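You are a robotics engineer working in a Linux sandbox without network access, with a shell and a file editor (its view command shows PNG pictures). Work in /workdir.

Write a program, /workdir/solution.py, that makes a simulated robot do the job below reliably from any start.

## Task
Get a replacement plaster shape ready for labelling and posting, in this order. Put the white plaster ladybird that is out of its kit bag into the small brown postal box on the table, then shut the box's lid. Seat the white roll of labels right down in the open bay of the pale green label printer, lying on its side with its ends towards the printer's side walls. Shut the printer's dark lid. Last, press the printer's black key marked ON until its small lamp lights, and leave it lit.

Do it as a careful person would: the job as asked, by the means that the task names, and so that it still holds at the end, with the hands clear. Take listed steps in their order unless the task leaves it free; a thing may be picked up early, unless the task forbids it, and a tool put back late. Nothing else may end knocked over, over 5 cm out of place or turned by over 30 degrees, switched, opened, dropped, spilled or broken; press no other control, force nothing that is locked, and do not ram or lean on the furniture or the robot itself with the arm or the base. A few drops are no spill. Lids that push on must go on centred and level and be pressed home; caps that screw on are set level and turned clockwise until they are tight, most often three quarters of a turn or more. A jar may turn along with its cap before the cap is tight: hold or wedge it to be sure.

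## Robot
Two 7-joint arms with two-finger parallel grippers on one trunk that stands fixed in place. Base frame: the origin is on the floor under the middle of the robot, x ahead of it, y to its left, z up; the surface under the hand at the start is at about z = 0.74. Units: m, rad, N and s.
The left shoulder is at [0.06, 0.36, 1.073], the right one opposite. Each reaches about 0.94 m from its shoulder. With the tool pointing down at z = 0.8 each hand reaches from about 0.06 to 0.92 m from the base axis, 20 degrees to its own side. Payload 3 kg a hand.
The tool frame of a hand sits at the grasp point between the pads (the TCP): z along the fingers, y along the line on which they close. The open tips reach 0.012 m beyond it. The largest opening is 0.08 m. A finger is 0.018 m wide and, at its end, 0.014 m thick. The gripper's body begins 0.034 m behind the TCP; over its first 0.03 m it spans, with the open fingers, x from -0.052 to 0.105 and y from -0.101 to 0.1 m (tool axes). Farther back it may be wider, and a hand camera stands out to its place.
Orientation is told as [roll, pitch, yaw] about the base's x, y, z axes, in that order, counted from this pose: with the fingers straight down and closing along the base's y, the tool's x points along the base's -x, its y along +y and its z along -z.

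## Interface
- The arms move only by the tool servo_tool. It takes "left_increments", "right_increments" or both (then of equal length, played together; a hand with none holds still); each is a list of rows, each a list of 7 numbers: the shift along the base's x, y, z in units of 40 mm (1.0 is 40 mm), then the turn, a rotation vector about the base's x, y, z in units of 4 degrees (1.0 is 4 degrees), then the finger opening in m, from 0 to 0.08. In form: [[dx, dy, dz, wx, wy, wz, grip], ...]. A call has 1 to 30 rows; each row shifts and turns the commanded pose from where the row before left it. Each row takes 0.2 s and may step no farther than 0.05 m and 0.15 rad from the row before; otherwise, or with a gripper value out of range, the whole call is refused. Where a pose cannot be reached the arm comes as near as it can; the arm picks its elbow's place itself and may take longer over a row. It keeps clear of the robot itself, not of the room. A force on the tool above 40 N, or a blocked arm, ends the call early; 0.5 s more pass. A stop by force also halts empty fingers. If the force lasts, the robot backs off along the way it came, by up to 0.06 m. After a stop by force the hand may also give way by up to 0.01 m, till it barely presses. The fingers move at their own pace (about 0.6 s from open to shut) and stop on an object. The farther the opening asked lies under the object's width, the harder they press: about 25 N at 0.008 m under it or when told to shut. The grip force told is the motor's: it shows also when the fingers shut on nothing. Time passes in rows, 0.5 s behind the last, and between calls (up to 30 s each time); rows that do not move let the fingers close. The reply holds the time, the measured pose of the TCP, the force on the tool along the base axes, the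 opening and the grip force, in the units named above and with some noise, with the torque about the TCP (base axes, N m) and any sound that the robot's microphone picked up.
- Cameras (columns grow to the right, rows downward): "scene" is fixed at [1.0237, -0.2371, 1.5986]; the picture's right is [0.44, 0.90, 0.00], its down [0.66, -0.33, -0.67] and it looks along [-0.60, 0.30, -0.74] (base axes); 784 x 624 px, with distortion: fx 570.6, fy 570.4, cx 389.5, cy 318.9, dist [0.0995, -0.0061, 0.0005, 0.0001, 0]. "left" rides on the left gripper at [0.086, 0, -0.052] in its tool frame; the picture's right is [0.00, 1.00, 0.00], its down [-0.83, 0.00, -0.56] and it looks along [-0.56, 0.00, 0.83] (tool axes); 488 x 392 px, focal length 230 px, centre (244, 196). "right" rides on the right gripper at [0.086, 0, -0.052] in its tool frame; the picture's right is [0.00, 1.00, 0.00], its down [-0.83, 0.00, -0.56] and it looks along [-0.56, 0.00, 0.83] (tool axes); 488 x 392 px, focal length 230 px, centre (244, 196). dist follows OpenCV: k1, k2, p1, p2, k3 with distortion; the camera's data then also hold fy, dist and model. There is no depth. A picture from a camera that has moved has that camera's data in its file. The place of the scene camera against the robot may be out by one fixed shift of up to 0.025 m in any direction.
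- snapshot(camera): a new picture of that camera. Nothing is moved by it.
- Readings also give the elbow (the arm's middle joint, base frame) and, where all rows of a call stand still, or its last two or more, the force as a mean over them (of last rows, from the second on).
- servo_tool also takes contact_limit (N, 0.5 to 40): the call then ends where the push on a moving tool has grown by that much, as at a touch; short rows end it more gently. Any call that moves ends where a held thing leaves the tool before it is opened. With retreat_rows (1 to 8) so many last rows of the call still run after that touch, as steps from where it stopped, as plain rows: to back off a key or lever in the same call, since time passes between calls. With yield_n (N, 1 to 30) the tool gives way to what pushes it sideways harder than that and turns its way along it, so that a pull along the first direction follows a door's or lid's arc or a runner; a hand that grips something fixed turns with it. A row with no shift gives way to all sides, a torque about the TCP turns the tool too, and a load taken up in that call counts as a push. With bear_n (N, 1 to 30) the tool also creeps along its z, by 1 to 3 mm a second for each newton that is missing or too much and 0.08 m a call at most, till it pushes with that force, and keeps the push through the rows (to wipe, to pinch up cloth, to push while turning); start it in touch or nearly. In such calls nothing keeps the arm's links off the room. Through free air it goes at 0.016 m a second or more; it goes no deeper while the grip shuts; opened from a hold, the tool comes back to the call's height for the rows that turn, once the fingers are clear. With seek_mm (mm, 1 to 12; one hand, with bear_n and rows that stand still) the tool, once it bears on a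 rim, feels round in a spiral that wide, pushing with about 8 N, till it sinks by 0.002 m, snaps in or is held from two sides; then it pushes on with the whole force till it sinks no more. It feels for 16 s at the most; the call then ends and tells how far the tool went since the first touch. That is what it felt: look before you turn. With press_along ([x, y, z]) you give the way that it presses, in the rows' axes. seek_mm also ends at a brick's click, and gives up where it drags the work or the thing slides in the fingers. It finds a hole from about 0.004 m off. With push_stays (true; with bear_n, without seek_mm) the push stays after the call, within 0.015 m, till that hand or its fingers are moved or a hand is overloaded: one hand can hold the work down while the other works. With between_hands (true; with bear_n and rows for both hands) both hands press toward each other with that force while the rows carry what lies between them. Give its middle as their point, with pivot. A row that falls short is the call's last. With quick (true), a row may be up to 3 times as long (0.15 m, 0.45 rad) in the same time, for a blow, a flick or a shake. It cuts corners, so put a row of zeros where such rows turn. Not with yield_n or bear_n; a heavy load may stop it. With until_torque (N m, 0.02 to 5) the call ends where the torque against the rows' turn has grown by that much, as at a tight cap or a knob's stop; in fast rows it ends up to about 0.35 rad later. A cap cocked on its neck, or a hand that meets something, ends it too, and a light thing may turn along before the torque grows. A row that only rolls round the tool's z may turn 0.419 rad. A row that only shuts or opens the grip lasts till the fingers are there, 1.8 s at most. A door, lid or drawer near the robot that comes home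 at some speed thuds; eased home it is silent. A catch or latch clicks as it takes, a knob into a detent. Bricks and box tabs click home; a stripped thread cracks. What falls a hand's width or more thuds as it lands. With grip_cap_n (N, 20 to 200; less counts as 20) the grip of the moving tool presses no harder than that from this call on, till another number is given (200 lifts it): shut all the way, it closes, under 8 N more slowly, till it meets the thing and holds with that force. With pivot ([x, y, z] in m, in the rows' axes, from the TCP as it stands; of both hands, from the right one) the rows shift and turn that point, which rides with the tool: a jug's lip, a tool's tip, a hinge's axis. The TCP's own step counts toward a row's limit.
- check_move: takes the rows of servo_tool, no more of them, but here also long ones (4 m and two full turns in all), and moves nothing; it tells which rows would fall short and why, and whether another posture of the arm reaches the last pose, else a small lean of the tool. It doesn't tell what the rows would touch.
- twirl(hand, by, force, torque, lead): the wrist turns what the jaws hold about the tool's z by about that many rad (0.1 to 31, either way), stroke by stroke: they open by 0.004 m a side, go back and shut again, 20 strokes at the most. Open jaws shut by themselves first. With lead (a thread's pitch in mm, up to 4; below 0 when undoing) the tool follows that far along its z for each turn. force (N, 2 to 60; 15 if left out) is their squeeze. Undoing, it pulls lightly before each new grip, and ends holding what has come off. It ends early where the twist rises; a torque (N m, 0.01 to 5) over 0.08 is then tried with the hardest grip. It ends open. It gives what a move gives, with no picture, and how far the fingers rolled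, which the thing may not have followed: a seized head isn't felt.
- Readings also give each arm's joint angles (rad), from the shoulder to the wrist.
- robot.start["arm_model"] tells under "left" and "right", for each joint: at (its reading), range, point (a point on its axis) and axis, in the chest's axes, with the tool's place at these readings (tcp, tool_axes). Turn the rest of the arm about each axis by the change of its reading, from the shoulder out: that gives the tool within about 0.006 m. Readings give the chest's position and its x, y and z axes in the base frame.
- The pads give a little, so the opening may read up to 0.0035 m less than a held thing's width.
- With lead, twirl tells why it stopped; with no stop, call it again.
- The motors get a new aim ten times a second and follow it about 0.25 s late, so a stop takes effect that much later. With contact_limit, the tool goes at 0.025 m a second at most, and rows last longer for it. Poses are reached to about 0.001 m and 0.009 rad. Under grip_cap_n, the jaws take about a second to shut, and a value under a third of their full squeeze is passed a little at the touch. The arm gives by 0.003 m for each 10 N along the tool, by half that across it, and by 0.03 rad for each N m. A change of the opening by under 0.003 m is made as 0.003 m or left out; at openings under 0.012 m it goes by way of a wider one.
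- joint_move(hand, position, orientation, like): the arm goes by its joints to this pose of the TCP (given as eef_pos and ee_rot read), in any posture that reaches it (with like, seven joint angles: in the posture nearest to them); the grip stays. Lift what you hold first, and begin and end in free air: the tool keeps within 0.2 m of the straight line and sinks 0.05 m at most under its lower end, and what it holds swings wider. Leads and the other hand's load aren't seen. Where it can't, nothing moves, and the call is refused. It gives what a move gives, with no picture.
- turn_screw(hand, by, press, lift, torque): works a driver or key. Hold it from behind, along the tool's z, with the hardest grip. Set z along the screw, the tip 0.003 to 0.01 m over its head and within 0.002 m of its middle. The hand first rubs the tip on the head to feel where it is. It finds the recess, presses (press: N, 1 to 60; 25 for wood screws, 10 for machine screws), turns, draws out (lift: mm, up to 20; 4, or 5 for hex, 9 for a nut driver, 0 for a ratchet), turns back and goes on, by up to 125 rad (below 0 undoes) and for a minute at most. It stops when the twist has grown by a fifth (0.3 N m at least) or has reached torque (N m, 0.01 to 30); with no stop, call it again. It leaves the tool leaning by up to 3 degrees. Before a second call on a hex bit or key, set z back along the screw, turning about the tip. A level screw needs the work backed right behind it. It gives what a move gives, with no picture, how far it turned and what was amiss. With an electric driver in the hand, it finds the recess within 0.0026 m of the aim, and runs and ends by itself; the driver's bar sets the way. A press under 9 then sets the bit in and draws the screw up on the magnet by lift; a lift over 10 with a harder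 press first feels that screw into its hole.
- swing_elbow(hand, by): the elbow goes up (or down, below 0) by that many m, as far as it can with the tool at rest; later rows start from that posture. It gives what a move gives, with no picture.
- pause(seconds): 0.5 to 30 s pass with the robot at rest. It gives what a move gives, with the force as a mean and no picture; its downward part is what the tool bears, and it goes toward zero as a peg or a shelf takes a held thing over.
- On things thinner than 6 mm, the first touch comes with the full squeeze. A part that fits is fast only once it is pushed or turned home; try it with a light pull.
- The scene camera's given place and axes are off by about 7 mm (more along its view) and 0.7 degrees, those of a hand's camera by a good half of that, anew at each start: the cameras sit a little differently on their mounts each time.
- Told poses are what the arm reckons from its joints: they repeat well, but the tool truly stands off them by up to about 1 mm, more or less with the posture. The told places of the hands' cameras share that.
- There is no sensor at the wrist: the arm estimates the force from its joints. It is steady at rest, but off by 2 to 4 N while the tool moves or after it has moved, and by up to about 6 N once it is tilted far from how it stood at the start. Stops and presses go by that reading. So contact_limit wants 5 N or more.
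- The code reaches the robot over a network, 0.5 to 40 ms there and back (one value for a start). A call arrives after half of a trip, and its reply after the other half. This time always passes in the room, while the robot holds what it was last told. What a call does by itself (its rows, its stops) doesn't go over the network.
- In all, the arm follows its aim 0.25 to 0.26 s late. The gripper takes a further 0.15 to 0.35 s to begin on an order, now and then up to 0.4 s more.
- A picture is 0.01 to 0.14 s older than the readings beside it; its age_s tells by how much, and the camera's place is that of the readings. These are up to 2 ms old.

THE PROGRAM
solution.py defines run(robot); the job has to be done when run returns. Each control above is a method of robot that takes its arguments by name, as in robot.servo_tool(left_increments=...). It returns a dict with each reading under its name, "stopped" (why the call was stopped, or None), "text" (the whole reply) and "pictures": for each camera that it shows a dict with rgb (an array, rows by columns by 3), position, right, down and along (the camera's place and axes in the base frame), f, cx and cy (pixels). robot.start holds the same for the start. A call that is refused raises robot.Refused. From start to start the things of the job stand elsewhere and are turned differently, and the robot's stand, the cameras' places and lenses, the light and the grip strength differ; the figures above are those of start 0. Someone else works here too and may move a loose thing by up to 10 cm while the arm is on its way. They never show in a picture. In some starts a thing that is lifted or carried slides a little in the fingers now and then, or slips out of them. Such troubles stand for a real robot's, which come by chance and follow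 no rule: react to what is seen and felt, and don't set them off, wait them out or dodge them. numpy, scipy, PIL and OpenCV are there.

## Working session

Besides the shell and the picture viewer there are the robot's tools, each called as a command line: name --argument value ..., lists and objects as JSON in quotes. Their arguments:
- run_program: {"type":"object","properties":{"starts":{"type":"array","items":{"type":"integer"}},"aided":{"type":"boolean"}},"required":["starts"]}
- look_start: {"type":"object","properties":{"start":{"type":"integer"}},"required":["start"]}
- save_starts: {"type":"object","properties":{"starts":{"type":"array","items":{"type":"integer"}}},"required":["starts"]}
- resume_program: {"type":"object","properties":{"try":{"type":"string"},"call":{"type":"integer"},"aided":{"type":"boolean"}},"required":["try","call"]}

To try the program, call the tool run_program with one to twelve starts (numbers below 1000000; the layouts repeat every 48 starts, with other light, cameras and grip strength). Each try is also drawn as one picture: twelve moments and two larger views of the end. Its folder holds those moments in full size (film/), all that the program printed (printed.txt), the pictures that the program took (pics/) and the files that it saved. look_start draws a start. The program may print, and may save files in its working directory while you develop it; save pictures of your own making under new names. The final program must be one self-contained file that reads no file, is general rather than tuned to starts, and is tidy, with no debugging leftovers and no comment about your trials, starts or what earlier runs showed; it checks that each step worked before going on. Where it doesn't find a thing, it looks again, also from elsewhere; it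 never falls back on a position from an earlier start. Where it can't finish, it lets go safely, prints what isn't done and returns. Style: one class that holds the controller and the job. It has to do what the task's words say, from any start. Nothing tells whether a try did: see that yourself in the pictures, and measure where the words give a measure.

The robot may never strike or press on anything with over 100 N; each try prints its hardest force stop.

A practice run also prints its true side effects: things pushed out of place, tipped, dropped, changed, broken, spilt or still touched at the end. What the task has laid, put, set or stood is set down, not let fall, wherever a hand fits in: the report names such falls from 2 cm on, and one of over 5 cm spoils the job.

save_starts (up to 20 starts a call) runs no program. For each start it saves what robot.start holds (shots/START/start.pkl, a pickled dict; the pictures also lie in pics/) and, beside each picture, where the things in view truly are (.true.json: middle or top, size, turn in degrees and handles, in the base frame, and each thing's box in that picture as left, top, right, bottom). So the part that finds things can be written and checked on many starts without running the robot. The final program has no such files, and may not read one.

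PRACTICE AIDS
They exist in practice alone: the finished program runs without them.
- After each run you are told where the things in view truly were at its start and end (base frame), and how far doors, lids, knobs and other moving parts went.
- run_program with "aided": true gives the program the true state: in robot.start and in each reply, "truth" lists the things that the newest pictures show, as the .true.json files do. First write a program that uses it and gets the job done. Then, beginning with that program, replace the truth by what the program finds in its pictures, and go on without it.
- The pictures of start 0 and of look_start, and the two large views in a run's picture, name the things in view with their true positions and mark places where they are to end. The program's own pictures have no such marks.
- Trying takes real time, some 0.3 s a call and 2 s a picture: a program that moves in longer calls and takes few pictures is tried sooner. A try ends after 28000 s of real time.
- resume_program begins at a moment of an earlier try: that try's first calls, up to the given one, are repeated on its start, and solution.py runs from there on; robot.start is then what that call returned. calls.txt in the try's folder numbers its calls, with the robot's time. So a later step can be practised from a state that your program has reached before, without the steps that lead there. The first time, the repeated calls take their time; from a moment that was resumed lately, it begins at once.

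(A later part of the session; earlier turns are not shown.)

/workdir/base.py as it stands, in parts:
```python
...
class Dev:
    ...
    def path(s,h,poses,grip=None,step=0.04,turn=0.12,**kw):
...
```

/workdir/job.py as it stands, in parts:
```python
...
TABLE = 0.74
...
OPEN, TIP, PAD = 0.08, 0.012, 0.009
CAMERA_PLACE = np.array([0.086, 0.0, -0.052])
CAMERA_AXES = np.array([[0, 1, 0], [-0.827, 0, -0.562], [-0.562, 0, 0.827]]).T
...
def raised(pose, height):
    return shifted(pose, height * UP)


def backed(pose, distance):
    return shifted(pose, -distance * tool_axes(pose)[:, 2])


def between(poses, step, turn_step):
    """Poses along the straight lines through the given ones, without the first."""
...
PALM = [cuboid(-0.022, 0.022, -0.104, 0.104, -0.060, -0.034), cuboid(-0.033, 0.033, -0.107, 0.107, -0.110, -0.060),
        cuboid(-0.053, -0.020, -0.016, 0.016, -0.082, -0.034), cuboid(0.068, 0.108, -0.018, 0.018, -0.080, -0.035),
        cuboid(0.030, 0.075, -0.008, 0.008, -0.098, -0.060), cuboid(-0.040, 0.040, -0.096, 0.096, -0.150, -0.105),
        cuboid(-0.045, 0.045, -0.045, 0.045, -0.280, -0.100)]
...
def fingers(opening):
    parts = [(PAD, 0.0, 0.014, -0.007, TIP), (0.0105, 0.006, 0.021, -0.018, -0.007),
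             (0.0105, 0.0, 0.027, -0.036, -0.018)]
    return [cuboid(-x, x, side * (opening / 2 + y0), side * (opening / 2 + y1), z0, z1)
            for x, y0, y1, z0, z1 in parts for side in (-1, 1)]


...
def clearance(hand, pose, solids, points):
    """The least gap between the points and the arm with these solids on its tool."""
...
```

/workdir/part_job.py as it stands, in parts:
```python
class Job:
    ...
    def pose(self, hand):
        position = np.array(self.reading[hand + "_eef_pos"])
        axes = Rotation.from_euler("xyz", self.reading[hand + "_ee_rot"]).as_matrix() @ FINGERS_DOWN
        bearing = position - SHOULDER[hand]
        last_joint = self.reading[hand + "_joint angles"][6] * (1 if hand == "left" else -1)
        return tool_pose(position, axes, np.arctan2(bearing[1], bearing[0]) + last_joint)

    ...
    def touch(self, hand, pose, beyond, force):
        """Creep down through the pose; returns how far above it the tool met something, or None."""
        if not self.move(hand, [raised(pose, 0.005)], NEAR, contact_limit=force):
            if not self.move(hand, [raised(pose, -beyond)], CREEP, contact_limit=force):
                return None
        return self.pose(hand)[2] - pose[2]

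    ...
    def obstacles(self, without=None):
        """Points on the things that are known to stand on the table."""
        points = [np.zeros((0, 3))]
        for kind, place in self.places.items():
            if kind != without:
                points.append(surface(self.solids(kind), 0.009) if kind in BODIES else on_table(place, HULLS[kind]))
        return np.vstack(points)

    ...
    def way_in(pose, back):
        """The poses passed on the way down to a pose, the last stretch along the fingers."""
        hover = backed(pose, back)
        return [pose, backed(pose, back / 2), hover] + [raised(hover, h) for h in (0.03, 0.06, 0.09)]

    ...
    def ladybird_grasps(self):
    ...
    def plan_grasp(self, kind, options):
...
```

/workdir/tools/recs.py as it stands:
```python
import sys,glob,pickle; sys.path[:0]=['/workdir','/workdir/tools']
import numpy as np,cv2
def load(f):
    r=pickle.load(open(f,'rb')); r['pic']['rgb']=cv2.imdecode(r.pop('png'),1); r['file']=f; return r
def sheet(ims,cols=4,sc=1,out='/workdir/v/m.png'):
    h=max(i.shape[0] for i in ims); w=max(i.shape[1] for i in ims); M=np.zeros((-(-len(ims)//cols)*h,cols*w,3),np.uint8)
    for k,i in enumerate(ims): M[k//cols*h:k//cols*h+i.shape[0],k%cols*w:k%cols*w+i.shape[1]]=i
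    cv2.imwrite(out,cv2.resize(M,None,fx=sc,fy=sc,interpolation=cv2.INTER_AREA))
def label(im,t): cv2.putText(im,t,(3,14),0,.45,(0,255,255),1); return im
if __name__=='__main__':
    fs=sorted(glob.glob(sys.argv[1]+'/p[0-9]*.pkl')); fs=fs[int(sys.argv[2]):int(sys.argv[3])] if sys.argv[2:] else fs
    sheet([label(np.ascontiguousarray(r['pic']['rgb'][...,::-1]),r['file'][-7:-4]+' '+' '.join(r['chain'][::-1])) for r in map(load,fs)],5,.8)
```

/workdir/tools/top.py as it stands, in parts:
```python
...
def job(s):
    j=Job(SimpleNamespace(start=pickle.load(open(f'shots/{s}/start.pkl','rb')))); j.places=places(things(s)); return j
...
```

run_program --starts '[1,2,4,5,7,8,10,13,23,26,35,41]' --aided true

```text
start 1: the program ran to its end; ended at 151 s after 89 calls; force stops 0; side effects: none; picture: runs/010_start1/film.png
truly, at the start (base frame, m): plaster ladybird middle [0.778, 0.22, 0.746], turned -106.0 degrees; postal box top [0.448, -0.073, 0.743], turned -3.0 degrees; postal box lid middle [0.454, 0.042, 0.845], turned to 130.0 degrees (shut 0.0, open 130.0); label roll middle [0.782, 0.077, 0.764], turned 44.0 degrees; label roll bay top [0.616, 0.024, 0.752], turned 76.0 degrees; printer lid middle [0.565, 0.037, 0.848], turned to 110.0 degrees (shut 0.0, open 110.0); printer power key middle [0.662, -0.019, 0.81], slid to -0.0 (shut 0.0, open 0.002); printer print key middle [0.676, 0.039, 0.81], slid to -0.0 (shut 0.0, open 0.002); label printer middle [0.656, 0.014, 0.775], turned 76.0 degrees; postal box middle [0.448, -0.073, 0.762], turned -3.0 degrees; ink pad lid middle [0.797, -0.486, 0.755], turned to -0.0 degrees (shut 0.0, open 165.0); peach paint lid middle [0.872, 0.331, 0.756], turned to -0.0 degrees (shut 0.0,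 open 150.0); rubber stamp middle [0.891, -0.424, 0.779], turned -135.0 degrees; plaster heart ring middle [0.83, 0.391, 0.747], turned -134.0 degrees; ink pad middle [0.799, -0.488, 0.747], turned -135.0 degrees; red and pink paint strip middle [0.809, 0.418, 0.748], turned -142.0 degrees
truly, at the end (base frame, m): postal box lid middle [0.448, -0.082, 0.785], turned to -0.0 degrees (shut 0.0, open 130.0); label roll middle [0.612, 0.025, 0.776], turned -104.0 degrees; printer lid middle [0.616, 0.024, 0.813], turned to -0.0 degrees (shut 0.0, open 110.0); printer power key middle [0.662, -0.019, 0.81], slid to -0.0 (shut 0.0, open 0.002)
truly, parts that move: postal box lid turns from 0 (shut) to 130 (open) degrees: 130 at the start, -0 to 130 on the way, -0 at the end; printer lid turns from 0 (shut) to 110 (open) degrees: 110 at the start, -0 to 110 on the way, -0 at the end; printer power key slides from 0 (shut) to 2 (open) mm: -0 at the start, -0 to 1.2 on the way, -0 at the end; printer print key slides from 0 (shut) to 2 (open) mm: -0 at the start, -0 to -0 on the way, -0 at the end; ink pad lid turns from 0 (shut) to 165 (open) degrees: -0 at the start, -0 to -0 on the way, -0 at the end; peach paint lid turns from 0 (shut) to 150 (open) degrees: -0 at the start, -0 to -0 on the way, -0 at the end; self-seal flap turns from 0 (shut) to 165 (open) degrees: 0 at the start, 0 to 0 on the way, 0 at the end; blue paint lid turns from 0 (shut) to 150 (open) degrees: -0 at the start, -0 to -0 on the way, -0 at the end

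start 2: the program ran to its end; ended at 157 s after 89 calls; force stops 0; side effects: none; picture: runs/010_start2/film.png
truly, at the start (base frame, m): plaster ladybird middle [0.652, -0.05, 0.746], turned 172.0 degrees; postal box top [0.458, -0.16, 0.743], turned -145.0 degrees; postal box lid middle [0.525, -0.254, 0.845], turned to 130.0 degrees (shut 0.0, open 130.0); label roll middle [0.856, 0.156, 0.764], turned -138.0 degrees; label roll bay top [0.834, -0.022, 0.752], turned -108.0 degrees; printer lid middle [0.884, -0.038, 0.848], turned to 110.0 degrees (shut 0.0, open 110.0); printer power key middle [0.791, 0.024, 0.81], slid to -0.0 (shut 0.0, open 0.002); postal box middle [0.458, -0.16, 0.762], turned -145.0 degrees
truly, at the end (base frame, m): postal box top [0.458, -0.159, 0.743], turned -145.0 degrees; postal box lid middle [0.453, -0.152, 0.785], turned to -0.0 degrees (shut 0.0, open 130.0); label roll middle [0.829, -0.024, 0.776], turned -109.0 degrees; label roll bay top [0.831, -0.025, 0.752], turned -109.0 degrees; printer lid middle [0.832, -0.025, 0.813], turned to -0.0 degrees (shut 0.0, open 110.0); printer power key middle [0.79, 0.022, 0.81], slid to -0.0 (shut 0.0, open 0.002)
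truly, parts that move: postal box lid turns from 0 (shut) to 130 (open) degrees: 130 at the start, -0 to 130 on the way, -0 at the end; printer lid turns from 0 (shut) to 110 (open) degrees: 110 at the start, -0 to 110 on the way, -0 at the end; printer power key slides from 0 (shut) to 2 (open) mm: -0 at the start, -0 to 1.4 on the way, -0 at the end; printer print key slides from 0 (shut) to 2 (open) mm: -0 at the start, -0 to -0 on the way, -0 at the end; peach paint lid turns from 0 (shut) to 150 (open) degrees: -0 at the start, -0 to -0 on the way, -0 at the end; crimson paint lid turns from 0 (shut) to 150 (open) degrees: -0 at the start, -0 to -0 on the way, -0 at the end; self-seal flap turns from 0 (shut) to 165 (open) degrees: 0 at the start, 0 to 0 on the way, 0 at the end; kitchen scale tare button slides from 0 (shut) to 2 (open) mm: -0 at the start, -0 to -0 on the way, -0 at the end

start 4: the program ran to its end; ended at 155 s after 90 calls; force stops 0; side effects: none; picture: runs/010_start4/film.png
truly, at the start (base frame, m): plaster ladybird middle [0.497, 0.03, 0.746], turned -176.0 degrees; postal box top [0.4, -0.088, 0.743], turned -132.0 degrees; postal box lid middle [0.486, -0.165, 0.845], turned to 130.0 degrees (shut 0.0, open 130.0); label roll middle [0.735, 0.157, 0.764], turned 152.0 degrees; label roll bay top [0.622, -0.027, 0.752], turned 150.0 degrees; printer lid middle [0.596, -0.072, 0.848], turned to 110.0 degrees (shut 0.0, open 110.0); printer power key middle [0.675, 0.006, 0.81], slid to -0.0 (shut 0.0, open 0.002); printer print key middle [0.623, 0.036, 0.81], slid to -0.0 (shut 0.0, open 0.002); label printer middle [0.642, 0.009, 0.775], turned 150.0 degrees; postal box middle [0.4, -0.088, 0.762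], turned -132.0 degrees
truly, at the end (base frame, m): postal box lid middle [0.393, -0.082, 0.785], turned to -0.0 degrees (shut 0.0, open 130.0); label roll middle [0.619, -0.032, 0.776], turned -30.0 degrees; label roll bay top [0.622, -0.027, 0.752], turned 150.0 degrees; printer lid middle [0.622, -0.027, 0.813], turned to -0.0 degrees (shut 0.0, open 110.0); printer power key middle [0.675, 0.006, 0.81], slid to -0.0 (shut 0.0, open 0.002)
truly, parts that move: postal box lid turns from 0 (shut) to 130 (open) degrees: 130 at the start, -0 to 130 on the way, -0 at the end; printer lid turns from 0 (shut) to 110 (open) degrees: 110 at the start, -0 to 110 on the way, -0 at the end; printer power key slides from 0 (shut) to 2 (open) mm: -0 at the start, -0 to 1.2 on the way, -0 at the end; printer print key slides from 0 (shut) to 2 (open) mm: -0 at the start, -0 to -0 on the way, -0 at the end; kitchen scale tare button slides from 0 (shut) to 2 (open) mm: -0 at the start, -0 to -0 on the way, -0 at the end; blue paint lid turns from 0 (shut) to 150 (open) degrees: -0 at the start, -0 to -0 on the way, -0 at the end; peach paint lid turns from 0 (shut) to 150 (open) degrees: -0 at the start, -0 to -0 on the way, -0 at the end; ink pad lid turns from 0 (shut) to 165 (open) degrees: -0 at the start, -0 to -0 on the way, -0 at the end
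  moved t57 ladybird [ 0.004 -0.006  0.489] inspect

start 5: the program ran to its end; ended at 164 s after 101 calls; force stops 0; side effects: none; picture: runs/010_start5/film.png
truly, at the start (base frame, m): plaster ladybird middle [0.757, 0.123, 0.746], turned -171.0 degrees; postal box top [0.417, -0.113, 0.743], turned -59.0 degrees; postal box lid middle [0.516, -0.054, 0.845], turned to 130.0 degrees (shut 0.0, open 130.0); label roll middle [0.855, 0.186, 0.764], turned -17.0 degrees; label roll bay top [0.627, 0.035, 0.752], turned -141.0 degrees; printer lid middle [0.66, -0.006, 0.848], turned to 110.0 degrees (shut 0.0, open 110.0); printer power key middle [0.616, 0.097, 0.81], slid to -0.0 (shut 0.0, open 0.002); printer print key middle [0.569, 0.059, 0.81], slid to -0.0 (shut 0.0, open 0.002); postal box middle [0.417, -0.113, 0.762], turned -59.0 degrees; label printer middle [0.601, 0.067, 0.775], turned -141.0 degrees
truly, at the end (base frame, m): postal box top [0.417, -0.114, 0.743], turned -59.0 degrees; postal box lid middle [0.41, -0.118, 0.785], turned to -0.0 degrees (shut 0.0, open 130.0); printer lid middle [0.628, 0.035, 0.813], turned to -0.0 degrees (shut 0.0, open 110.0); printer power key middle [0.616, 0.097, 0.81], slid to -0.0 (shut 0.0, open 0.002)
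truly, parts that move: postal box lid turns from 0 (shut) to 130 (open) degrees: 130 at the start, -0 to 130 on the way, -0 at the end; printer lid turns from 0 (shut) to 110 (open) degrees: 110 at the start, -0 to 110 on the way, -0 at the end; printer power key slides from 0 (shut) to 2 (open) mm: -0 at the start, -0 to 1.2 on the way, -0 at the end; printer print key slides from 0 (shut) to 2 (open) mm: -0 at the start, -0 to -0 on the way, -0 at the end; self-seal flap turns from 0 (shut) to 165 (open) degrees: 0 at the start, 0 to 0 on the way, 0 at the end; blue paint lid turns from 0 (shut) to 150 (open) degrees: -0 at the start, -0 to -0 on the way, -0 at the end; crimson paint lid turns from 0 (shut) to 150 (open) degrees: -0 at the start, -0 to -0 on the way, -0 at the end; peach paint lid turns from 0 (shut) to 150 (open) degrees: -0 at the start, -0 to -0 on the way, -0 at the end

start 7: the program ran to its end; ended at 179 s after 104 calls; force stops 0; side effects: none; picture: runs/010_start7/film.png
truly, at the start (base frame, m): plaster ladybird middle [0.747, 0.207, 0.746], turned -19.0 degrees; postal box top [0.517, 0.049, 0.743], turned 81.0 degrees; postal box lid middle [0.403, 0.067, 0.845], turned to 130.0 degrees (shut 0.0, open 130.0); label roll middle [0.759, 0.083, 0.764], turned 43.0 degrees; printer lid middle [0.708, -0.147, 0.848], turned to 110.0 degrees (shut 0.0, open 110.0); printer power key middle [0.818, -0.166, 0.81], slid to -0.0 (shut 0.0, open 0.002); printer print key middle [0.813, -0.106, 0.81], slid to -0.0 (shut 0.0, open 0.002); label printer middle [0.802, -0.138, 0.775], turned 96.0 degrees; postal box middle [0.517, 0.049, 0.762], turned 81.0 degrees
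truly, at the end (base frame, m): postal box lid middle [0.526, 0.047, 0.785], turned to -0.0 degrees (shut 0.0, open 130.0); label roll middle [0.756, -0.143, 0.776], turned -84.0 degrees; label roll bay top [0.761, -0.141, 0.752], turned 96.0 degrees; printer lid middle [0.761, -0.142, 0.813], turned to -0.0 degrees (shut 0.0, open 110.0); printer power key middle [0.819, -0.166, 0.81], slid to -0.0 (shut 0.0, open 0.002)
truly, parts that move: postal box lid turns from 0 (shut) to 130 (open) degrees: 130 at the start, -0 to 130 on the way, -0 at the end; printer lid turns from 0 (shut) to 110 (open) degrees: 110 at the start, -0 to 110 on the way, -0 at the end; printer power key slides from 0 (shut) to 2 (open) mm: -0 at the start, -0 to 1.4 on the way, -0 at the end; printer print key slides from 0 (shut) to 2 (open) mm: -0 at the start, -0 to -0 on the way, -0 at the end; kitchen scale tare button slides from 0 (shut) to 2 (open) mm: -0 at the start, -0 to -0 on the way, -0 at the end; blue paint lid turns from 0 (shut) to 150 (open) degrees: -0 at the start, -0 to -0 on the way, -0 at the end; crimson paint lid turns from 0 (shut) to 150 (open) degrees: -0 at the start, -0 to -0 on the way, -0 at the end; self-seal flap turns from 0 (shut) to 165 (open) degrees: 0 at the start, 0 to 0 on the way, 0 at the end
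  moved t142 roll [-0.006 -0.001 -3.142] inspect

start 8: the program ran to its end; ended at 156 s after 89 calls; force stops 0; side effects: none; picture: runs/010_start8/film.png
truly, at the start (base frame, m): plaster ladybird middle [0.872, 0.177, 0.746], turned 145.0 degrees; postal box top [0.448, -0.108, 0.743], turned 14.0 degrees; postal box lid middle [0.421, 0.004, 0.845], turned to 130.0 degrees (shut 0.0, open 130.0); label roll middle [0.91, 0.113, 0.764], turned 79.0 degrees; printer lid middle [0.796, -0.029, 0.848], turned to 110.0 degrees (shut 0.0, open 110.0); printer power key middle [0.763, 0.078, 0.81], slid to -0.0 (shut 0.0, open 0.002); postal box middle [0.448, -0.108, 0.762], turned 14.0 degrees; ink pad lid middle [0.797, -0.486, 0.755], turned to -0.0 degrees (shut 0.0, open 165.0); ink pad middle [0.799, -0.488, 0.747], turned -135.0 degrees; printer print key middle [0.712, 0.046, 0.81], slid to -0.0 (shut 0.0, open 0.002); rubber stamp middle [0.891, -0.424, 0.779], turned -135.0 degrees
truly, at the end (base frame, m): postal box top [0.448, -0.109, 0.743], turned 14.0 degrees; postal box lid middle [0.45, -0.117, 0.785], turned to -0.0 degrees (shut 0.0, open 130.0); printer lid middle [0.768, 0.016, 0.813], turned to -0.0 degrees (shut 0.0, open 110.0); printer power key middle [0.763, 0.079, 0.81], slid to -0.0 (shut 0.0, open 0.002)
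truly, parts that move: postal box lid turns from 0 (shut) to 130 (open) degrees: 130 at the start, -0 to 130 on the way, -0 at the end; printer lid turns from 0 (shut) to 110 (open) degrees: 110 at the start, -0 to 110 on the way, -0 at the end; printer power key slides from 0 (shut) to 2 (open) mm: -0 at the start, -0 to 1.2 on the way, -0 at the end; ink pad lid turns from 0 (shut) to 165 (open) degrees: -0 at the start, -0 to -0 on the way, -0 at the end; printer print key slides from 0 (shut) to 2 (open) mm: -0 at the start, -0 to -0 on the way, -0 at the end; blue paint lid turns from 0 (shut) to 150 (open) degrees: -0 at the start, -0 to -0 on the way, -0 at the end; peach paint lid turns from 0 (shut) to 150 (open) degrees: -0 at the start, -0 to -0 on the way, -0 at the end; crimson paint lid turns from 0 (shut) to 150 (open) degrees: -0 at the start, -0 to -0 on the way, -0 at the end
  moved t105 roll [-0.003  0.008  3.142] inspect

start 10: the program ran to its end; ended at 123 s after 62 calls; force stops 0; side effects: none; picture: runs/010_start10/film.png
truly, at the start (base frame, m): plaster ladybird middle [0.769, 0.218, 0.746], turned 91.0 degrees; postal box top [0.311, -0.059, 0.743], turned 138.0 degrees; postal box lid middle [0.233, -0.144, 0.845], turned to 130.0 degrees (shut 0.0, open 130.0); label roll middle [0.773, -0.068, 0.764], turned 147.0 degrees; label roll bay top [0.639, -0.094, 0.752], turned -79.0 degrees; printer lid middle [0.691, -0.084, 0.848], turned to 110.0 degrees (shut 0.0, open 110.0); printer power key middle [0.58, -0.074, 0.81], slid to -0.0 (shut 0.0, open 0.002); printer print key middle [0.59, -0.133, 0.81], slid to -0.0 (shut 0.0, open 0.002); ink pad lid middle [0.726, -0.486, 0.755], turned to -0.0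 degrees (shut 0.0, open 165.0); label printer middle [0.598, -0.101, 0.775], turned -79.0 degrees; ink pad middle [0.728, -0.488, 0.747], turned -135.0 degrees; rubber stamp middle [0.82, -0.424, 0.779], turned -135.0 degrees
truly, at the end (base frame, m): postal box top [0.312, -0.059, 0.743], turned 138.0 degrees; postal box lid middle [0.318, -0.053, 0.785], turned to -0.0 degrees (shut 0.0, open 130.0); label roll middle [0.774, -0.068, 0.764], turned 147.0 degrees; printer lid middle [0.691, -0.084, 0.848], turned to 110.0 degrees (shut 0.0, open 110.0); printer power key middle [0.58, -0.074, 0.81], slid to -0.0 (shut 0.0, open 0.002)
truly, parts that move: postal box lid turns from 0 (shut) to 130 (open) degrees: 130 at the start, -0 to 130 on the way, -0 at the end; printer lid turns from 0 (shut) to 110 (open) degrees: 110 at the start, 110 to 110 on the way, 110 at the end; printer power key slides from 0 (shut) to 2 (open) mm: -0 at the start, -0 to -0 on the way, -0 at the end; printer print key slides from 0 (shut) to 2 (open) mm: -0 at the start, -0 to -0 on the way, -0 at the end; ink pad lid turns from 0 (shut) to 165 (open) degrees: -0 at the start, -0 to -0 on the way, -0 at the end; kitchen scale tare button slides from 0 (shut) to 2 (open) mm: -0 at the start, -0 to -0 on the way, -0 at the end; blue paint lid turns from 0 (shut) to 150 (open) degrees: -0 at the start, -0 to -0 on the way, -0 at the end; peach paint lid turns from 0 (shut) to 150 (open) degrees: -0 at the start, -0 to -0 on the way, -0 at the end
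Stopped: there is no free place to lay the roll. Not done: seat the roll in the printer; shut the printer; switch the printer on.

start 13: the program ran to its end; ended at 150 s after 85 calls; force stops 0; side effects: none; picture: runs/010_start13/film.png
truly, at the start (base frame, m): plaster ladybird middle [0.644, 0.112, 0.746], turned 96.0 degrees; postal box top [0.48, 0.047, 0.743], turned 115.0 degrees; postal box lid middle [0.375, -0.001, 0.845], turned to 130.0 degrees (shut 0.0, open 130.0); label roll middle [0.658, 0.194, 0.764], turned -36.0 degrees; printer lid middle [0.681, 0.039, 0.848], turned to 110.0 degrees (shut 0.0, open 110.0); printer power key middle [0.641, -0.066, 0.81], slid to -0.0 (shut 0.0, open 0.002); printer print key middle [0.701, -0.071, 0.81], slid to -0.0 (shut 0.0, open 0.002); label printer middle [0.672, -0.055, 0.775], turned -5.0 degrees; ink pad lid middle [0.762, -0.45, 0.755], turned to -0.0 degrees (shut 0.0, open 165.0); ink pad middle [0.764, -0.452, 0.747], turned -135.0 degrees; rubber stamp middle [0.856, -0.389, 0.779], turned -135.0 degrees
truly, at the end (base frame, m): postal box lid middle [0.488, 0.051, 0.785], turned to -0.0 degrees (shut 0.0, open 130.0); printer lid middle [0.676, -0.014, 0.813], turned to -0.0 degrees (shut 0.0, open 110.0); printer power key middle [0.641, -0.066, 0.81], slid to -0.0 (shut 0.0, open 0.002)
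truly, parts that move: postal box lid turns from 0 (shut) to 130 (open) degrees: 130 at the start, -0 to 130 on the way, -0 at the end; printer lid turns from 0 (shut) to 110 (open) degrees: 110 at the start, -0 to 110 on the way, -0 at the end; printer power key slides from 0 (shut) to 2 (open) mm: -0 at the start, -0 to 1.4 on the way, -0 at the end; printer print key slides from 0 (shut) to 2 (open) mm: -0 at the start, -0 to -0 on the way, -0 at the end; ink pad lid turns from 0 (shut) to 165 (open) degrees: -0 at the start, -0 to -0 on the way, -0 at the end; kitchen scale tare button slides from 0 (shut) to 2 (open) mm: -0 at the start, -0 to -0 on the way, -0 at the end; peach paint lid turns from 0 (shut) to 150 (open) degrees: -0 at the start, -0 to -0 on the way, -0 at the end; pink paint lid turns from 0 (shut) to 150 (open) degrees: -0 at the start, -0 to -0 on the way, -0 at the end

start 23: the program ran to its end; ended at 156 s after 92 calls; force stops 0; side effects: none; picture: runs/010_start23/film.png
truly, at the start (base frame, m): plaster ladybird middle [0.895, 0.203, 0.746], turned -165.0 degrees; postal box top [0.54, -0.189, 0.743], turned -141.0 degrees; postal box lid middle [0.612, -0.278, 0.845], turned to 130.0 degrees (shut 0.0, open 130.0); label roll middle [0.804, 0.235, 0.764], turned -44.0 degrees; label roll bay top [0.682, -0.008, 0.752], turned 147.0 degrees; printer lid middle [0.654, -0.052, 0.848], turned to 110.0 degrees (shut 0.0, open 110.0); printer power key middle [0.737, 0.022, 0.81], slid to -0.0 (shut 0.0, open 0.002); printer print key middle [0.687, 0.054, 0.81], slid to -0.0 (shut 0.0, open 0.002); label printer middle [0.705, 0.027, 0.775], turned 147.0 degrees; postal box middle [0.54, -0.189, 0.762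], turned -141.0 degrees
truly, at the end (base frame, m): postal box top [0.539, -0.188, 0.743], turned -141.0 degrees; postal box lid middle [0.534, -0.182, 0.785], turned to -0.0 degrees (shut 0.0, open 130.0); label roll middle [0.684, -0.005, 0.776], turned 147.0 degrees; printer lid middle [0.682, -0.009, 0.813], turned to -0.0 degrees (shut 0.0, open 110.0); printer power key middle [0.738, 0.021, 0.81], slid to -0.0 (shut 0.0, open 0.002)
truly, parts that move: postal box lid turns from 0 (shut) to 130 (open) degrees: 130 at the start, -0 to 130 on the way, -0 at the end; printer lid turns from 0 (shut) to 110 (open) degrees: 110 at the start, -0 to 110 on the way, -0 at the end; printer power key slides from 0 (shut) to 2 (open) mm: -0 at the start, -0 to 1.2 on the way, -0 at the end; printer print key slides from 0 (shut) to 2 (open) mm: -0 at the start, -0 to -0 on the way, -0 at the end; pink paint lid turns from 0 (shut) to 150 (open) degrees: -0 at the start, -0 to -0 on the way, -0 at the end; self-seal flap turns from 0 (shut) to 165 (open) degrees: 0 at the start, 0 to 0 on the way, 0 at the end; blue paint lid turns from 0 (shut) to 150 (open) degrees: -0 at the start, -0 to -0 on the way, -0 at the end; peach paint lid turns from 0 (shut) to 150 (open) degrees: -0 at the start, -0 to -0 on the way, -0 at the end
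  moved t92 roll [-0.027 -0.051 -1.449] inspect

start 26: the program ran to its end; ended at 181 s after 111 calls; force stops 0; side effects: none; picture: runs/010_start26/film.png
truly, at the start (base frame, m): plaster ladybird middle [0.694, 0.169, 0.746], turned 25.0 degrees; postal box top [0.537, -0.113, 0.743], turned 110.0 degrees; postal box lid middle [0.429, -0.153, 0.845], turned to 130.0 degrees (shut 0.0, open 130.0); label roll middle [0.883, 0.132, 0.764], turned -8.0 degrees; label roll bay top [0.85, -0.174, 0.752], turned -178.0 degrees; printer lid middle [0.852, -0.227, 0.848], turned to 110.0 degrees (shut 0.0, open 110.0); printer power key middle [0.878, -0.118, 0.81], slid to -0.0 (shut 0.0, open 0.002); postal box middle [0.537, -0.113, 0.762], turned 110.0 degrees; printer print key middle [0.818, -0.12, 0.81], slid to -0.0 (shut 0.0, open 0.002); ink pad lid middle [0.832, -0.45, 0.755], turned to -0.0 degrees (shut 0.0, open 165.0)
truly, at the end (base frame, m): postal box top [0.539, -0.113, 0.743], turned 110.0 degrees; postal box lid middle [0.547, -0.11, 0.785], turned to -0.0 degrees (shut 0.0, open 130.0); label roll middle [0.851, -0.172, 0.776], turned -178.0 degrees; printer lid middle [0.845, -0.175, 0.813], turned to -0.0 degrees (shut 0.0, open 110.0); printer power key middle [0.875, -0.12, 0.81], slid to -0.0 (shut 0.0, open 0.002)
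truly, parts that move: postal box lid turns from 0 (shut) to 130 (open) degrees: 130 at the start, -0 to 130 on the way, -0 at the end; printer lid turns from 0 (shut) to 110 (open) degrees: 110 at the start, -0 to 110 on the way, -0 at the end; printer power key slides from 0 (shut) to 2 (open) mm: -0 at the start, -0 to 1.3 on the way, -0 at the end; printer print key slides from 0 (shut) to 2 (open) mm: -0 at the start, -0 to -0 on the way, -0 at the end; ink pad lid turns from 0 (shut) to 165 (open) degrees: -0 at the start, -0 to -0 on the way, -0 at the end; blue paint lid turns from 0 (shut) to 150 (open) degrees: -0 at the start, -0 to -0 on the way, -0 at the end; peach paint lid turns from 0 (shut) to 150 (open) degrees: -0 at the start, -0 to -0 on the way, -0 at the end; self-seal flap turns from 0 (shut) to 165 (open) degrees: 0 at the start, 0 to 0 on the way, 0 at the end
  moved t116 roll [-0.044  0.009  0.244] pick
  moved t117 roll [-0.024  0.011  0.017] pick
  moved t148 printer [-0.006 -0.002  6.248] inspect

start 35: the program ran to its end; ended at 160 s after 90 calls; force stops 0; side effects: none; picture: runs/010_start35/film.png
truly, at the start (base frame, m): plaster ladybird middle [0.78, 0.165, 0.746], turned -23.0 degrees; postal box top [0.37, -0.149, 0.743], turned 39.0 degrees; postal box lid middle [0.298, -0.059, 0.845], turned to 130.0 degrees (shut 0.0, open 130.0); label roll middle [0.772, -0.057, 0.764], turned -160.0 degrees; printer lid middle [0.874, -0.196, 0.848], turned to 110.0 degrees (shut 0.0, open 110.0); printer power key middle [0.766, -0.223, 0.81], slid to -0.0 (shut 0.0, open 0.002); printer print key middle [0.796, -0.275, 0.81], slid to -0.0 (shut 0.0, open 0.002); postal box middle [0.37, -0.149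, 0.762], turned 39.0 degrees
truly, at the end (base frame, m): postal box top [0.37, -0.15, 0.743], turned 39.0 degrees; postal box lid middle [0.376, -0.157, 0.785], turned to -0.0 degrees (shut 0.0, open 130.0); label roll middle [0.833, -0.219, 0.776], turned -60.0 degrees; printer lid middle [0.829, -0.221, 0.813], turned to -0.0 degrees (shut 0.0, open 110.0); printer power key middle [0.766, -0.223, 0.81], slid to -0.0 (shut 0.0, open 0.002)
truly, parts that move: postal box lid turns from 0 (shut) to 130 (open) degrees: 130 at the start, -0 to 130 on the way, -0 at the end; printer lid turns from 0 (shut) to 110 (open) degrees: 110 at the start, -0 to 110 on the way, -0 at the end; printer power key slides from 0 (shut) to 2 (open) mm: -0 at the start, -0 to 1.1 on the way, -0 at the end; printer print key slides from 0 (shut) to 2 (open) mm: -0 at the start, -0 to -0 on the way, -0 at the end; kitchen scale tare button slides from 0 (shut) to 2 (open) mm: -0 at the start, -0 to -0 on the way, -0 at the end; self-seal flap turns from 0 (shut) to 165 (open) degrees: 0 at the start, 0 to 0 on the way, 0 at the end; peach paint lid turns from 0 (shut) to 150 (open) degrees: -0 at the start, -0 to -0 on the way, -0 at the end; red paint lid turns from 0 (shut) to 150 (open) degrees: -0 at the start, -0 to -0 on the way, -0 at the end

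start 41: the program ran to its end; ended at 121 s after 66 calls; force stops 0; side effects: none; picture: runs/010_start41/film.png
truly, at the start (base frame, m): plaster ladybird middle [0.676, 0.175, 0.746], turned 166.0 degrees; postal box top [0.482, -0.072, 0.743], turned 48.0 degrees; postal box lid middle [0.397, 0.006, 0.845], turned to 130.0 degrees (shut 0.0, open 130.0); label roll middle [0.873, -0.081, 0.764], turned 48.0 degrees; label roll bay top [0.71, -0.138, 0.752], turned -135.0 degrees; printer lid middle [0.747, -0.176, 0.848], turned to 110.0 degrees (shut 0.0, open 110.0); printer power key middle [0.692, -0.078, 0.81], slid to -0.0 (shut 0.0, open 0.002); printer print key middle [0.65, -0.121, 0.81], slid to -0.0 (shut 0.0, open 0.002); postal box middle [0.482, -0.072, 0.762], turned 48.0 degrees; label printer middle [0.681, -0.109, 0.775], turned -135.0 degrees; pink paint lid middle [0.83, 0.372, 0.756], turned to -0.0 degrees (shut 0.0, open 150.0); plaster heart ring middle [0.866, 0.355, 0.747], turned -134.0 degrees; red and pink paint strip middle [0.844, 0.383, 0.748], turned -142.0 degrees; peach paint lid middle [0.907, 0.296, 0.756], turned to -0.0 degrees (shut 0.0, open 150.0); blue paint lid middle [0.937, 0.26, 0.774], turned to -0.0 degrees (shut 0.0, open 150.0); ring painting kit middle [0.87, 0.362, 0.749], turned -137.0 degrees
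truly, at the end (base frame, m): postal box top [0.483, -0.073, 0.743], turned 48.0 degrees; postal box lid middle [0.489, -0.078, 0.785], turned to -0.0 degrees (shut 0.0, open 130.0); label roll middle [0.875, -0.084, 0.764], turned 34.0 degrees; label roll bay top [0.71, -0.138, 0.752], turned -135.0 degrees; printer lid middle [0.747, -0.176, 0.848], turned to 110.0 degrees (shut 0.0, open 110.0); printer power key middle [0.692, -0.078, 0.81], slid to -0.0 (shut 0.0, open 0.002)
truly, parts that move: postal box lid turns from 0 (shut) to 130 (open) degrees: 130 at the start, -0 to 130 on the way, -0 at the end; printer lid turns from 0 (shut) to 110 (open) degrees: 110 at the start, 110 to 110 on the way, 110 at the end; printer power key slides from 0 (shut) to 2 (open) mm: -0 at the start, -0 to -0 on the way, -0 at the end; printer print key slides from 0 (shut) to 2 (open) mm: -0 at the start, -0 to -0 on the way, -0 at the end; pink paint lid turns from 0 (shut) to 150 (open) degrees: -0 at the start, -0 to -0 on the way, -0 at the end; peach paint lid turns from 0 (shut) to 150 (open) degrees: -0 at the start, -0 to -0 on the way, -0 at the end; blue paint lid turns from 0 (shut) to 150 (open) degrees: -0 at the start, -0 to -0 on the way, -0 at the end; self-seal flap turns from 0 (shut) to 165 (open) degrees: 0 at the start, 0 to 0 on the way, 0 at the end
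Stopped: there is no free place to lay the roll. Not done: seat the roll in the printer; shut the printer; switch the printer on.
```

```bash
cd /workdir; for s in 1 2 4 5 7 8 10 13 23 26 35 41; do echo $s $(grep touch runs/010_start$s/log.txt | tr '\n' ';'); done; python3 - <<'EOF'
import sys; sys.path[:0]=['/workdir','/workdir/tools']
from recs import *
for run in ('010_start23','010_start26','009_start3'):
  print(run); last=None
  for f in sorted(glob.glob(f'runs/{run}/p[0-9]*.pkl')):
    r=pickle.load(open(f,'rb')); t=r['truth'].get('label roll'); h=r['camera']
    if t and (t['centre'],t['yaw'])!=last: print('  ',f[-7:-4],r['read']['time'],r['chain'][::-1],t['centre'],t['yaw'],t['tilt'],'tcp',r['read'][h+'_eef_pos']); last=(t['centre'],t['yaw'])
EOF
python3 tools/recs.py runs/010_start23 5 20
```

```text
1 floor touch -0.0012;lid touch 0.0004 ;rim touch 0.0001;lid touch 0.0002 click;key touch -0.0012 click;
2 floor touch -0.0018;lid touch 0.0005 ;rim touch None;lid touch None click;key touch None click;
4 floor touch 0.0096;lid touch 0.0004 ;rim touch 0.0003;lid touch 0.0004 click;key touch -0.0010 click;
5 floor touch -0.0014;lid touch 0.0001 ;rim touch 0.0002;lid touch 0.0000 click;key touch -0.0013 click;
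7 floor touch -0.0010;lid touch 0.0001 thud;rim touch 0.0006;lid touch 0.0006 thudclick;key touch None click;
8 floor touch 0.0004;lid touch None ;rim touch 0.0003;lid touch None click;key touch -0.0010 click;
10 floor touch -0.0009;lid touch 0.0001 ;
13 floor touch 0.0013;lid touch 0.0002 thud;rim touch 0.0001;lid touch 0.0002 thudclick;key touch None click;
23 floor touch 0.0023;lid touch -0.0002 ;rim touch 0.0003;lid touch 0.0003 click;key touch -0.0009 click;
26 floor touch -0.0010;lid touch 0.0003 ;rim touch None;lid touch None click;key touch -0.0009 click;
35 floor touch -0.0017;lid touch None ;rim touch None;lid touch None click;key touch -0.0010 click;
41 floor touch None;lid touch None ;
010_start23
   000 4.3 ['find_things', 'survey'] [0.804, 0.235, 0.764] -44.0 0 tcp [0.4392, -0.1298, 1.0803]
   008 26.8 ['pack_ladybird', 'pick', 'watch'] [0.777, 0.184, 0.764] -127.0 63 tcp [0.874, 0.1927, 0.8016]
   019 107.1 ['load_roll', 'watch'] [0.684, -0.007, 0.855] 147.0 68 tcp [0.685, -0.0049, 0.8822]
   020 119.2 ['load_roll', 'inspect', 'watch'] [0.684, -0.005, 0.776] 147.0 67 tcp [0.6816, -0.0085, 0.9401]
010_start26
   000 4.3 ['find_things', 'survey'] [0.883, 0.132, 0.764] -8.0 0 tcp [0.4389, -0.1301, 1.0805]
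   017 108.4 ['load_roll', 'inspect', 'watch'] [0.75, -0.025, 0.764] -27.0 0 tcp [0.7148, -0.0051, 0.9389]
   018 116.2 ['load_roll', 'pick', 'watch'] [0.706, -0.016, 0.764] -13.0 47 tcp [0.7499, -0.0245, 0.8424]
   019 117.3 ['load_roll', 'pick', 'watch'] [0.682, -0.005, 0.764] -12.0 86 tcp [0.7495, -0.025, 0.8426]
   023 134.5 ['load_roll', 'watch'] [0.851, -0.171, 0.857] -177.0 82 tcp [0.8479, -0.1686, 0.8855]
   024 147.4 ['load_roll', 'inspect', 'watch'] [0.851, -0.172, 0.776] -178.0 84 tcp [0.8112, -0.183, 0.9401]
009_start3
   000 3.9 ['find_things', 'survey'] [0.827, -0.011, 0.764] 175.0 0 tcp [0.4193, -0.131, 1.0804]
   015 88.5 ['load_roll', 'pick', 'watch'] [0.911, -0.007, 0.764] 180.0 44 tcp [0.8218, -0.061, 0.8244]
```

View /workdir/v/m.png

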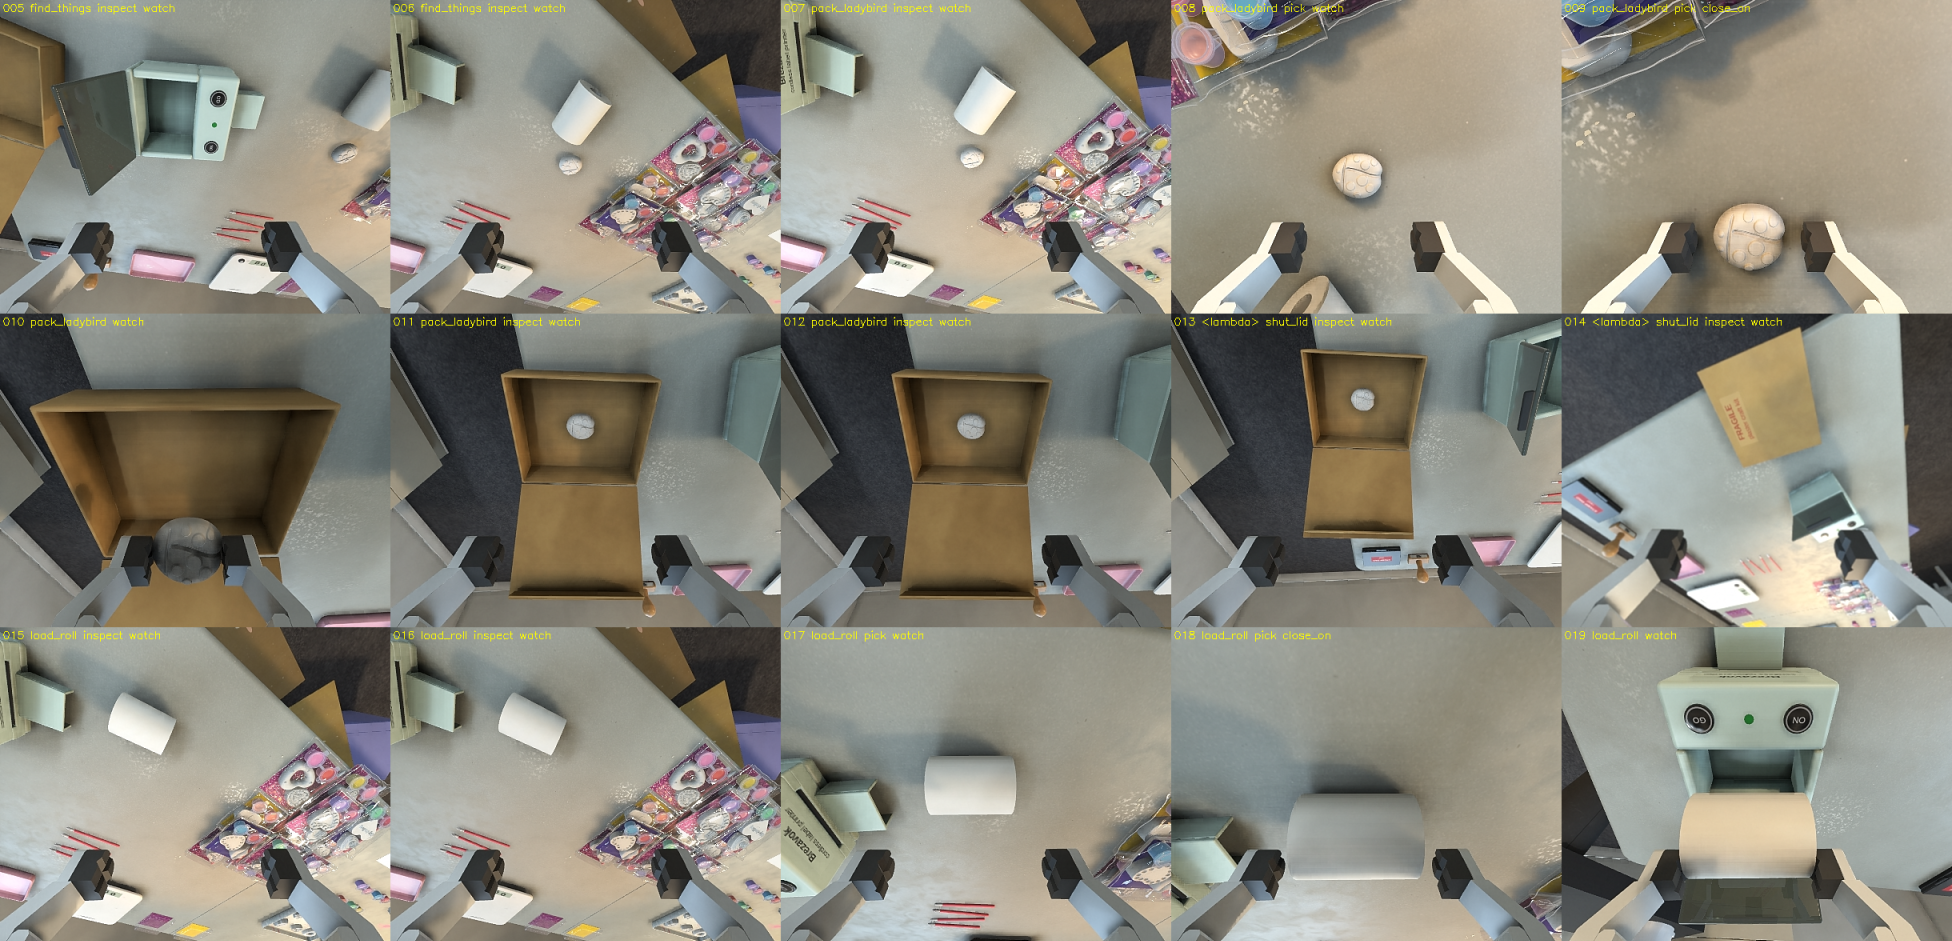

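```bash
cd /workdir && ls runs/010_start7 | grep -v pkl; tail -12 runs/010_start7/calls.txt | cut -c1-400; python3 - <<'EOF'
import sys; sys.path[:0]=['/workdir','/workdir/tools']
from top import *
j=job(23); g=j.plan_grasp('ladybird',j.ladybird_grasps()); print(g)
pts=j.obstacles(without='ladybird')
for p in j.way_in(g.pose,.05): print(np.round(p,3),clearance(g.hand,p,PALM+fingers(.056),pts))
import pickle
r=pickle.load(open('runs/010_start23/p007.pkl','rb')); j.reading=r['read']; j.reading['left_joint angles']; start=j.pose('left'); print(start)
goal=backed(g.pose,.05); P=j.obstacles()
for h in TABLE+TIP+np.arange(.05,.27,.015):
    up,over=(raised(pose,max(0,h-pose[2])) for pose in (start,goal)); c=[clearance('left',p,PALM+fingers(.056),P) for p in between([up,over],.015,.15)]
    if min(c[:-1])>.018: print(h,np.round(c,3)); break
EOF
```

```text
calls.txt
film
film.png
log.txt
pics
printed.txt
solution.py
93 159.4 s snapshot
94 160.3 s servo_tool
95 160.3 s snapshot
96 164.2 s servo_tool
97 164.2 s snapshot
98 165.1 s servo_tool
99 167.0 s servo_tool
100 169.9 s servo_tool
101 171.6 s servo_tool
102 175.4 s servo_tool
103 175.4 s snapshot
104 178.8 s servo_tool
namespace(hand='left', pose=array([ 0.89408563,  0.2026672 ,  0.75627799, -2.7925268 ,  0.1611732 ,
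       -0.44281972]), cost=np.float64(3.290805201214045), opening=0.056, size=(0.03, 0.039), total=np.float64(8.381588630444966))
[ 0.894  0.203  0.756 -2.793  0.161 -0.443] 0.006220251625801535
[ 0.883  0.199  0.779 -2.793  0.161 -0.443] 0.010282527389438911
[ 0.873  0.195  0.801 -2.793  0.161 -0.443] 0.019239600126264463
[ 0.873  0.195  0.831 -2.793  0.161 -0.443] 0.039983993735786996
[ 0.873  0.195  0.861 -2.793  0.161 -0.443] 0.06624587963819871
[ 0.873  0.195  0.891 -2.793  0.161 -0.443] 0.09445169916680456
[ 0.8159  0.2179  0.9399 -0.192   0.     -0.    ]
0.817 [0.136 0.131 0.124 0.118 0.111 0.104 0.097 0.09  0.083 0.075 0.069 0.062
 0.055 0.049 0.043 0.037 0.033 0.03  0.028 0.028 0.029]
```

```bash
cd /workdir
python3 - <<'EOF'
import sys; sys.path[:0]=['/workdir','/workdir/tools']
from top import *
from recs import *
# mean of open-finger pictures of one run = clean pads
ims=[]
for run in ('010_start1','010_start5','010_start23'):
    R=[load(f) for f in sorted(glob.glob(f'runs/{run}/p[0-9]*.pkl'))]
    R=[r for r in R if r['camera']=='left' and r['read']['left_width']>.0795]
    m=np.mean([r['pic']['rgb'] for r in R],0)[...,::-1]; m=(255*(m/255)**.7).astype(np.uint8)
    for x0 in (84,324):
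        im=cv2.resize(m[245:335,x0:x0+80],None,fx=8,fy=8,interpolation=cv2.INTER_CUBIC)
        def px(P):
            c=(np.array(P)-CAMERA_PLACE)@CAMERA_AXES; return tuple(((np.array([244+230.4*c[0]/c[2],196+230.4*c[1]/c[2]])-[x0,245]+.5)*8).astype(int))
        s=-1 if x0<200 else 1
        for x in (-.009,.009):
            for y in (.04,.048):
                cv2.line(im,px([x,s*y,-.007]),px([x,s*y,.012]),(0,0,255),1)
            for z in (-.007,.012): cv2.line(im,px([x,s*.04,z]),px([x,s*.048,z]),(0,255,0),1)
        ims.append(im)
sheet(ims[:4],4,.75)
EOF
```

```text
(no output)
```

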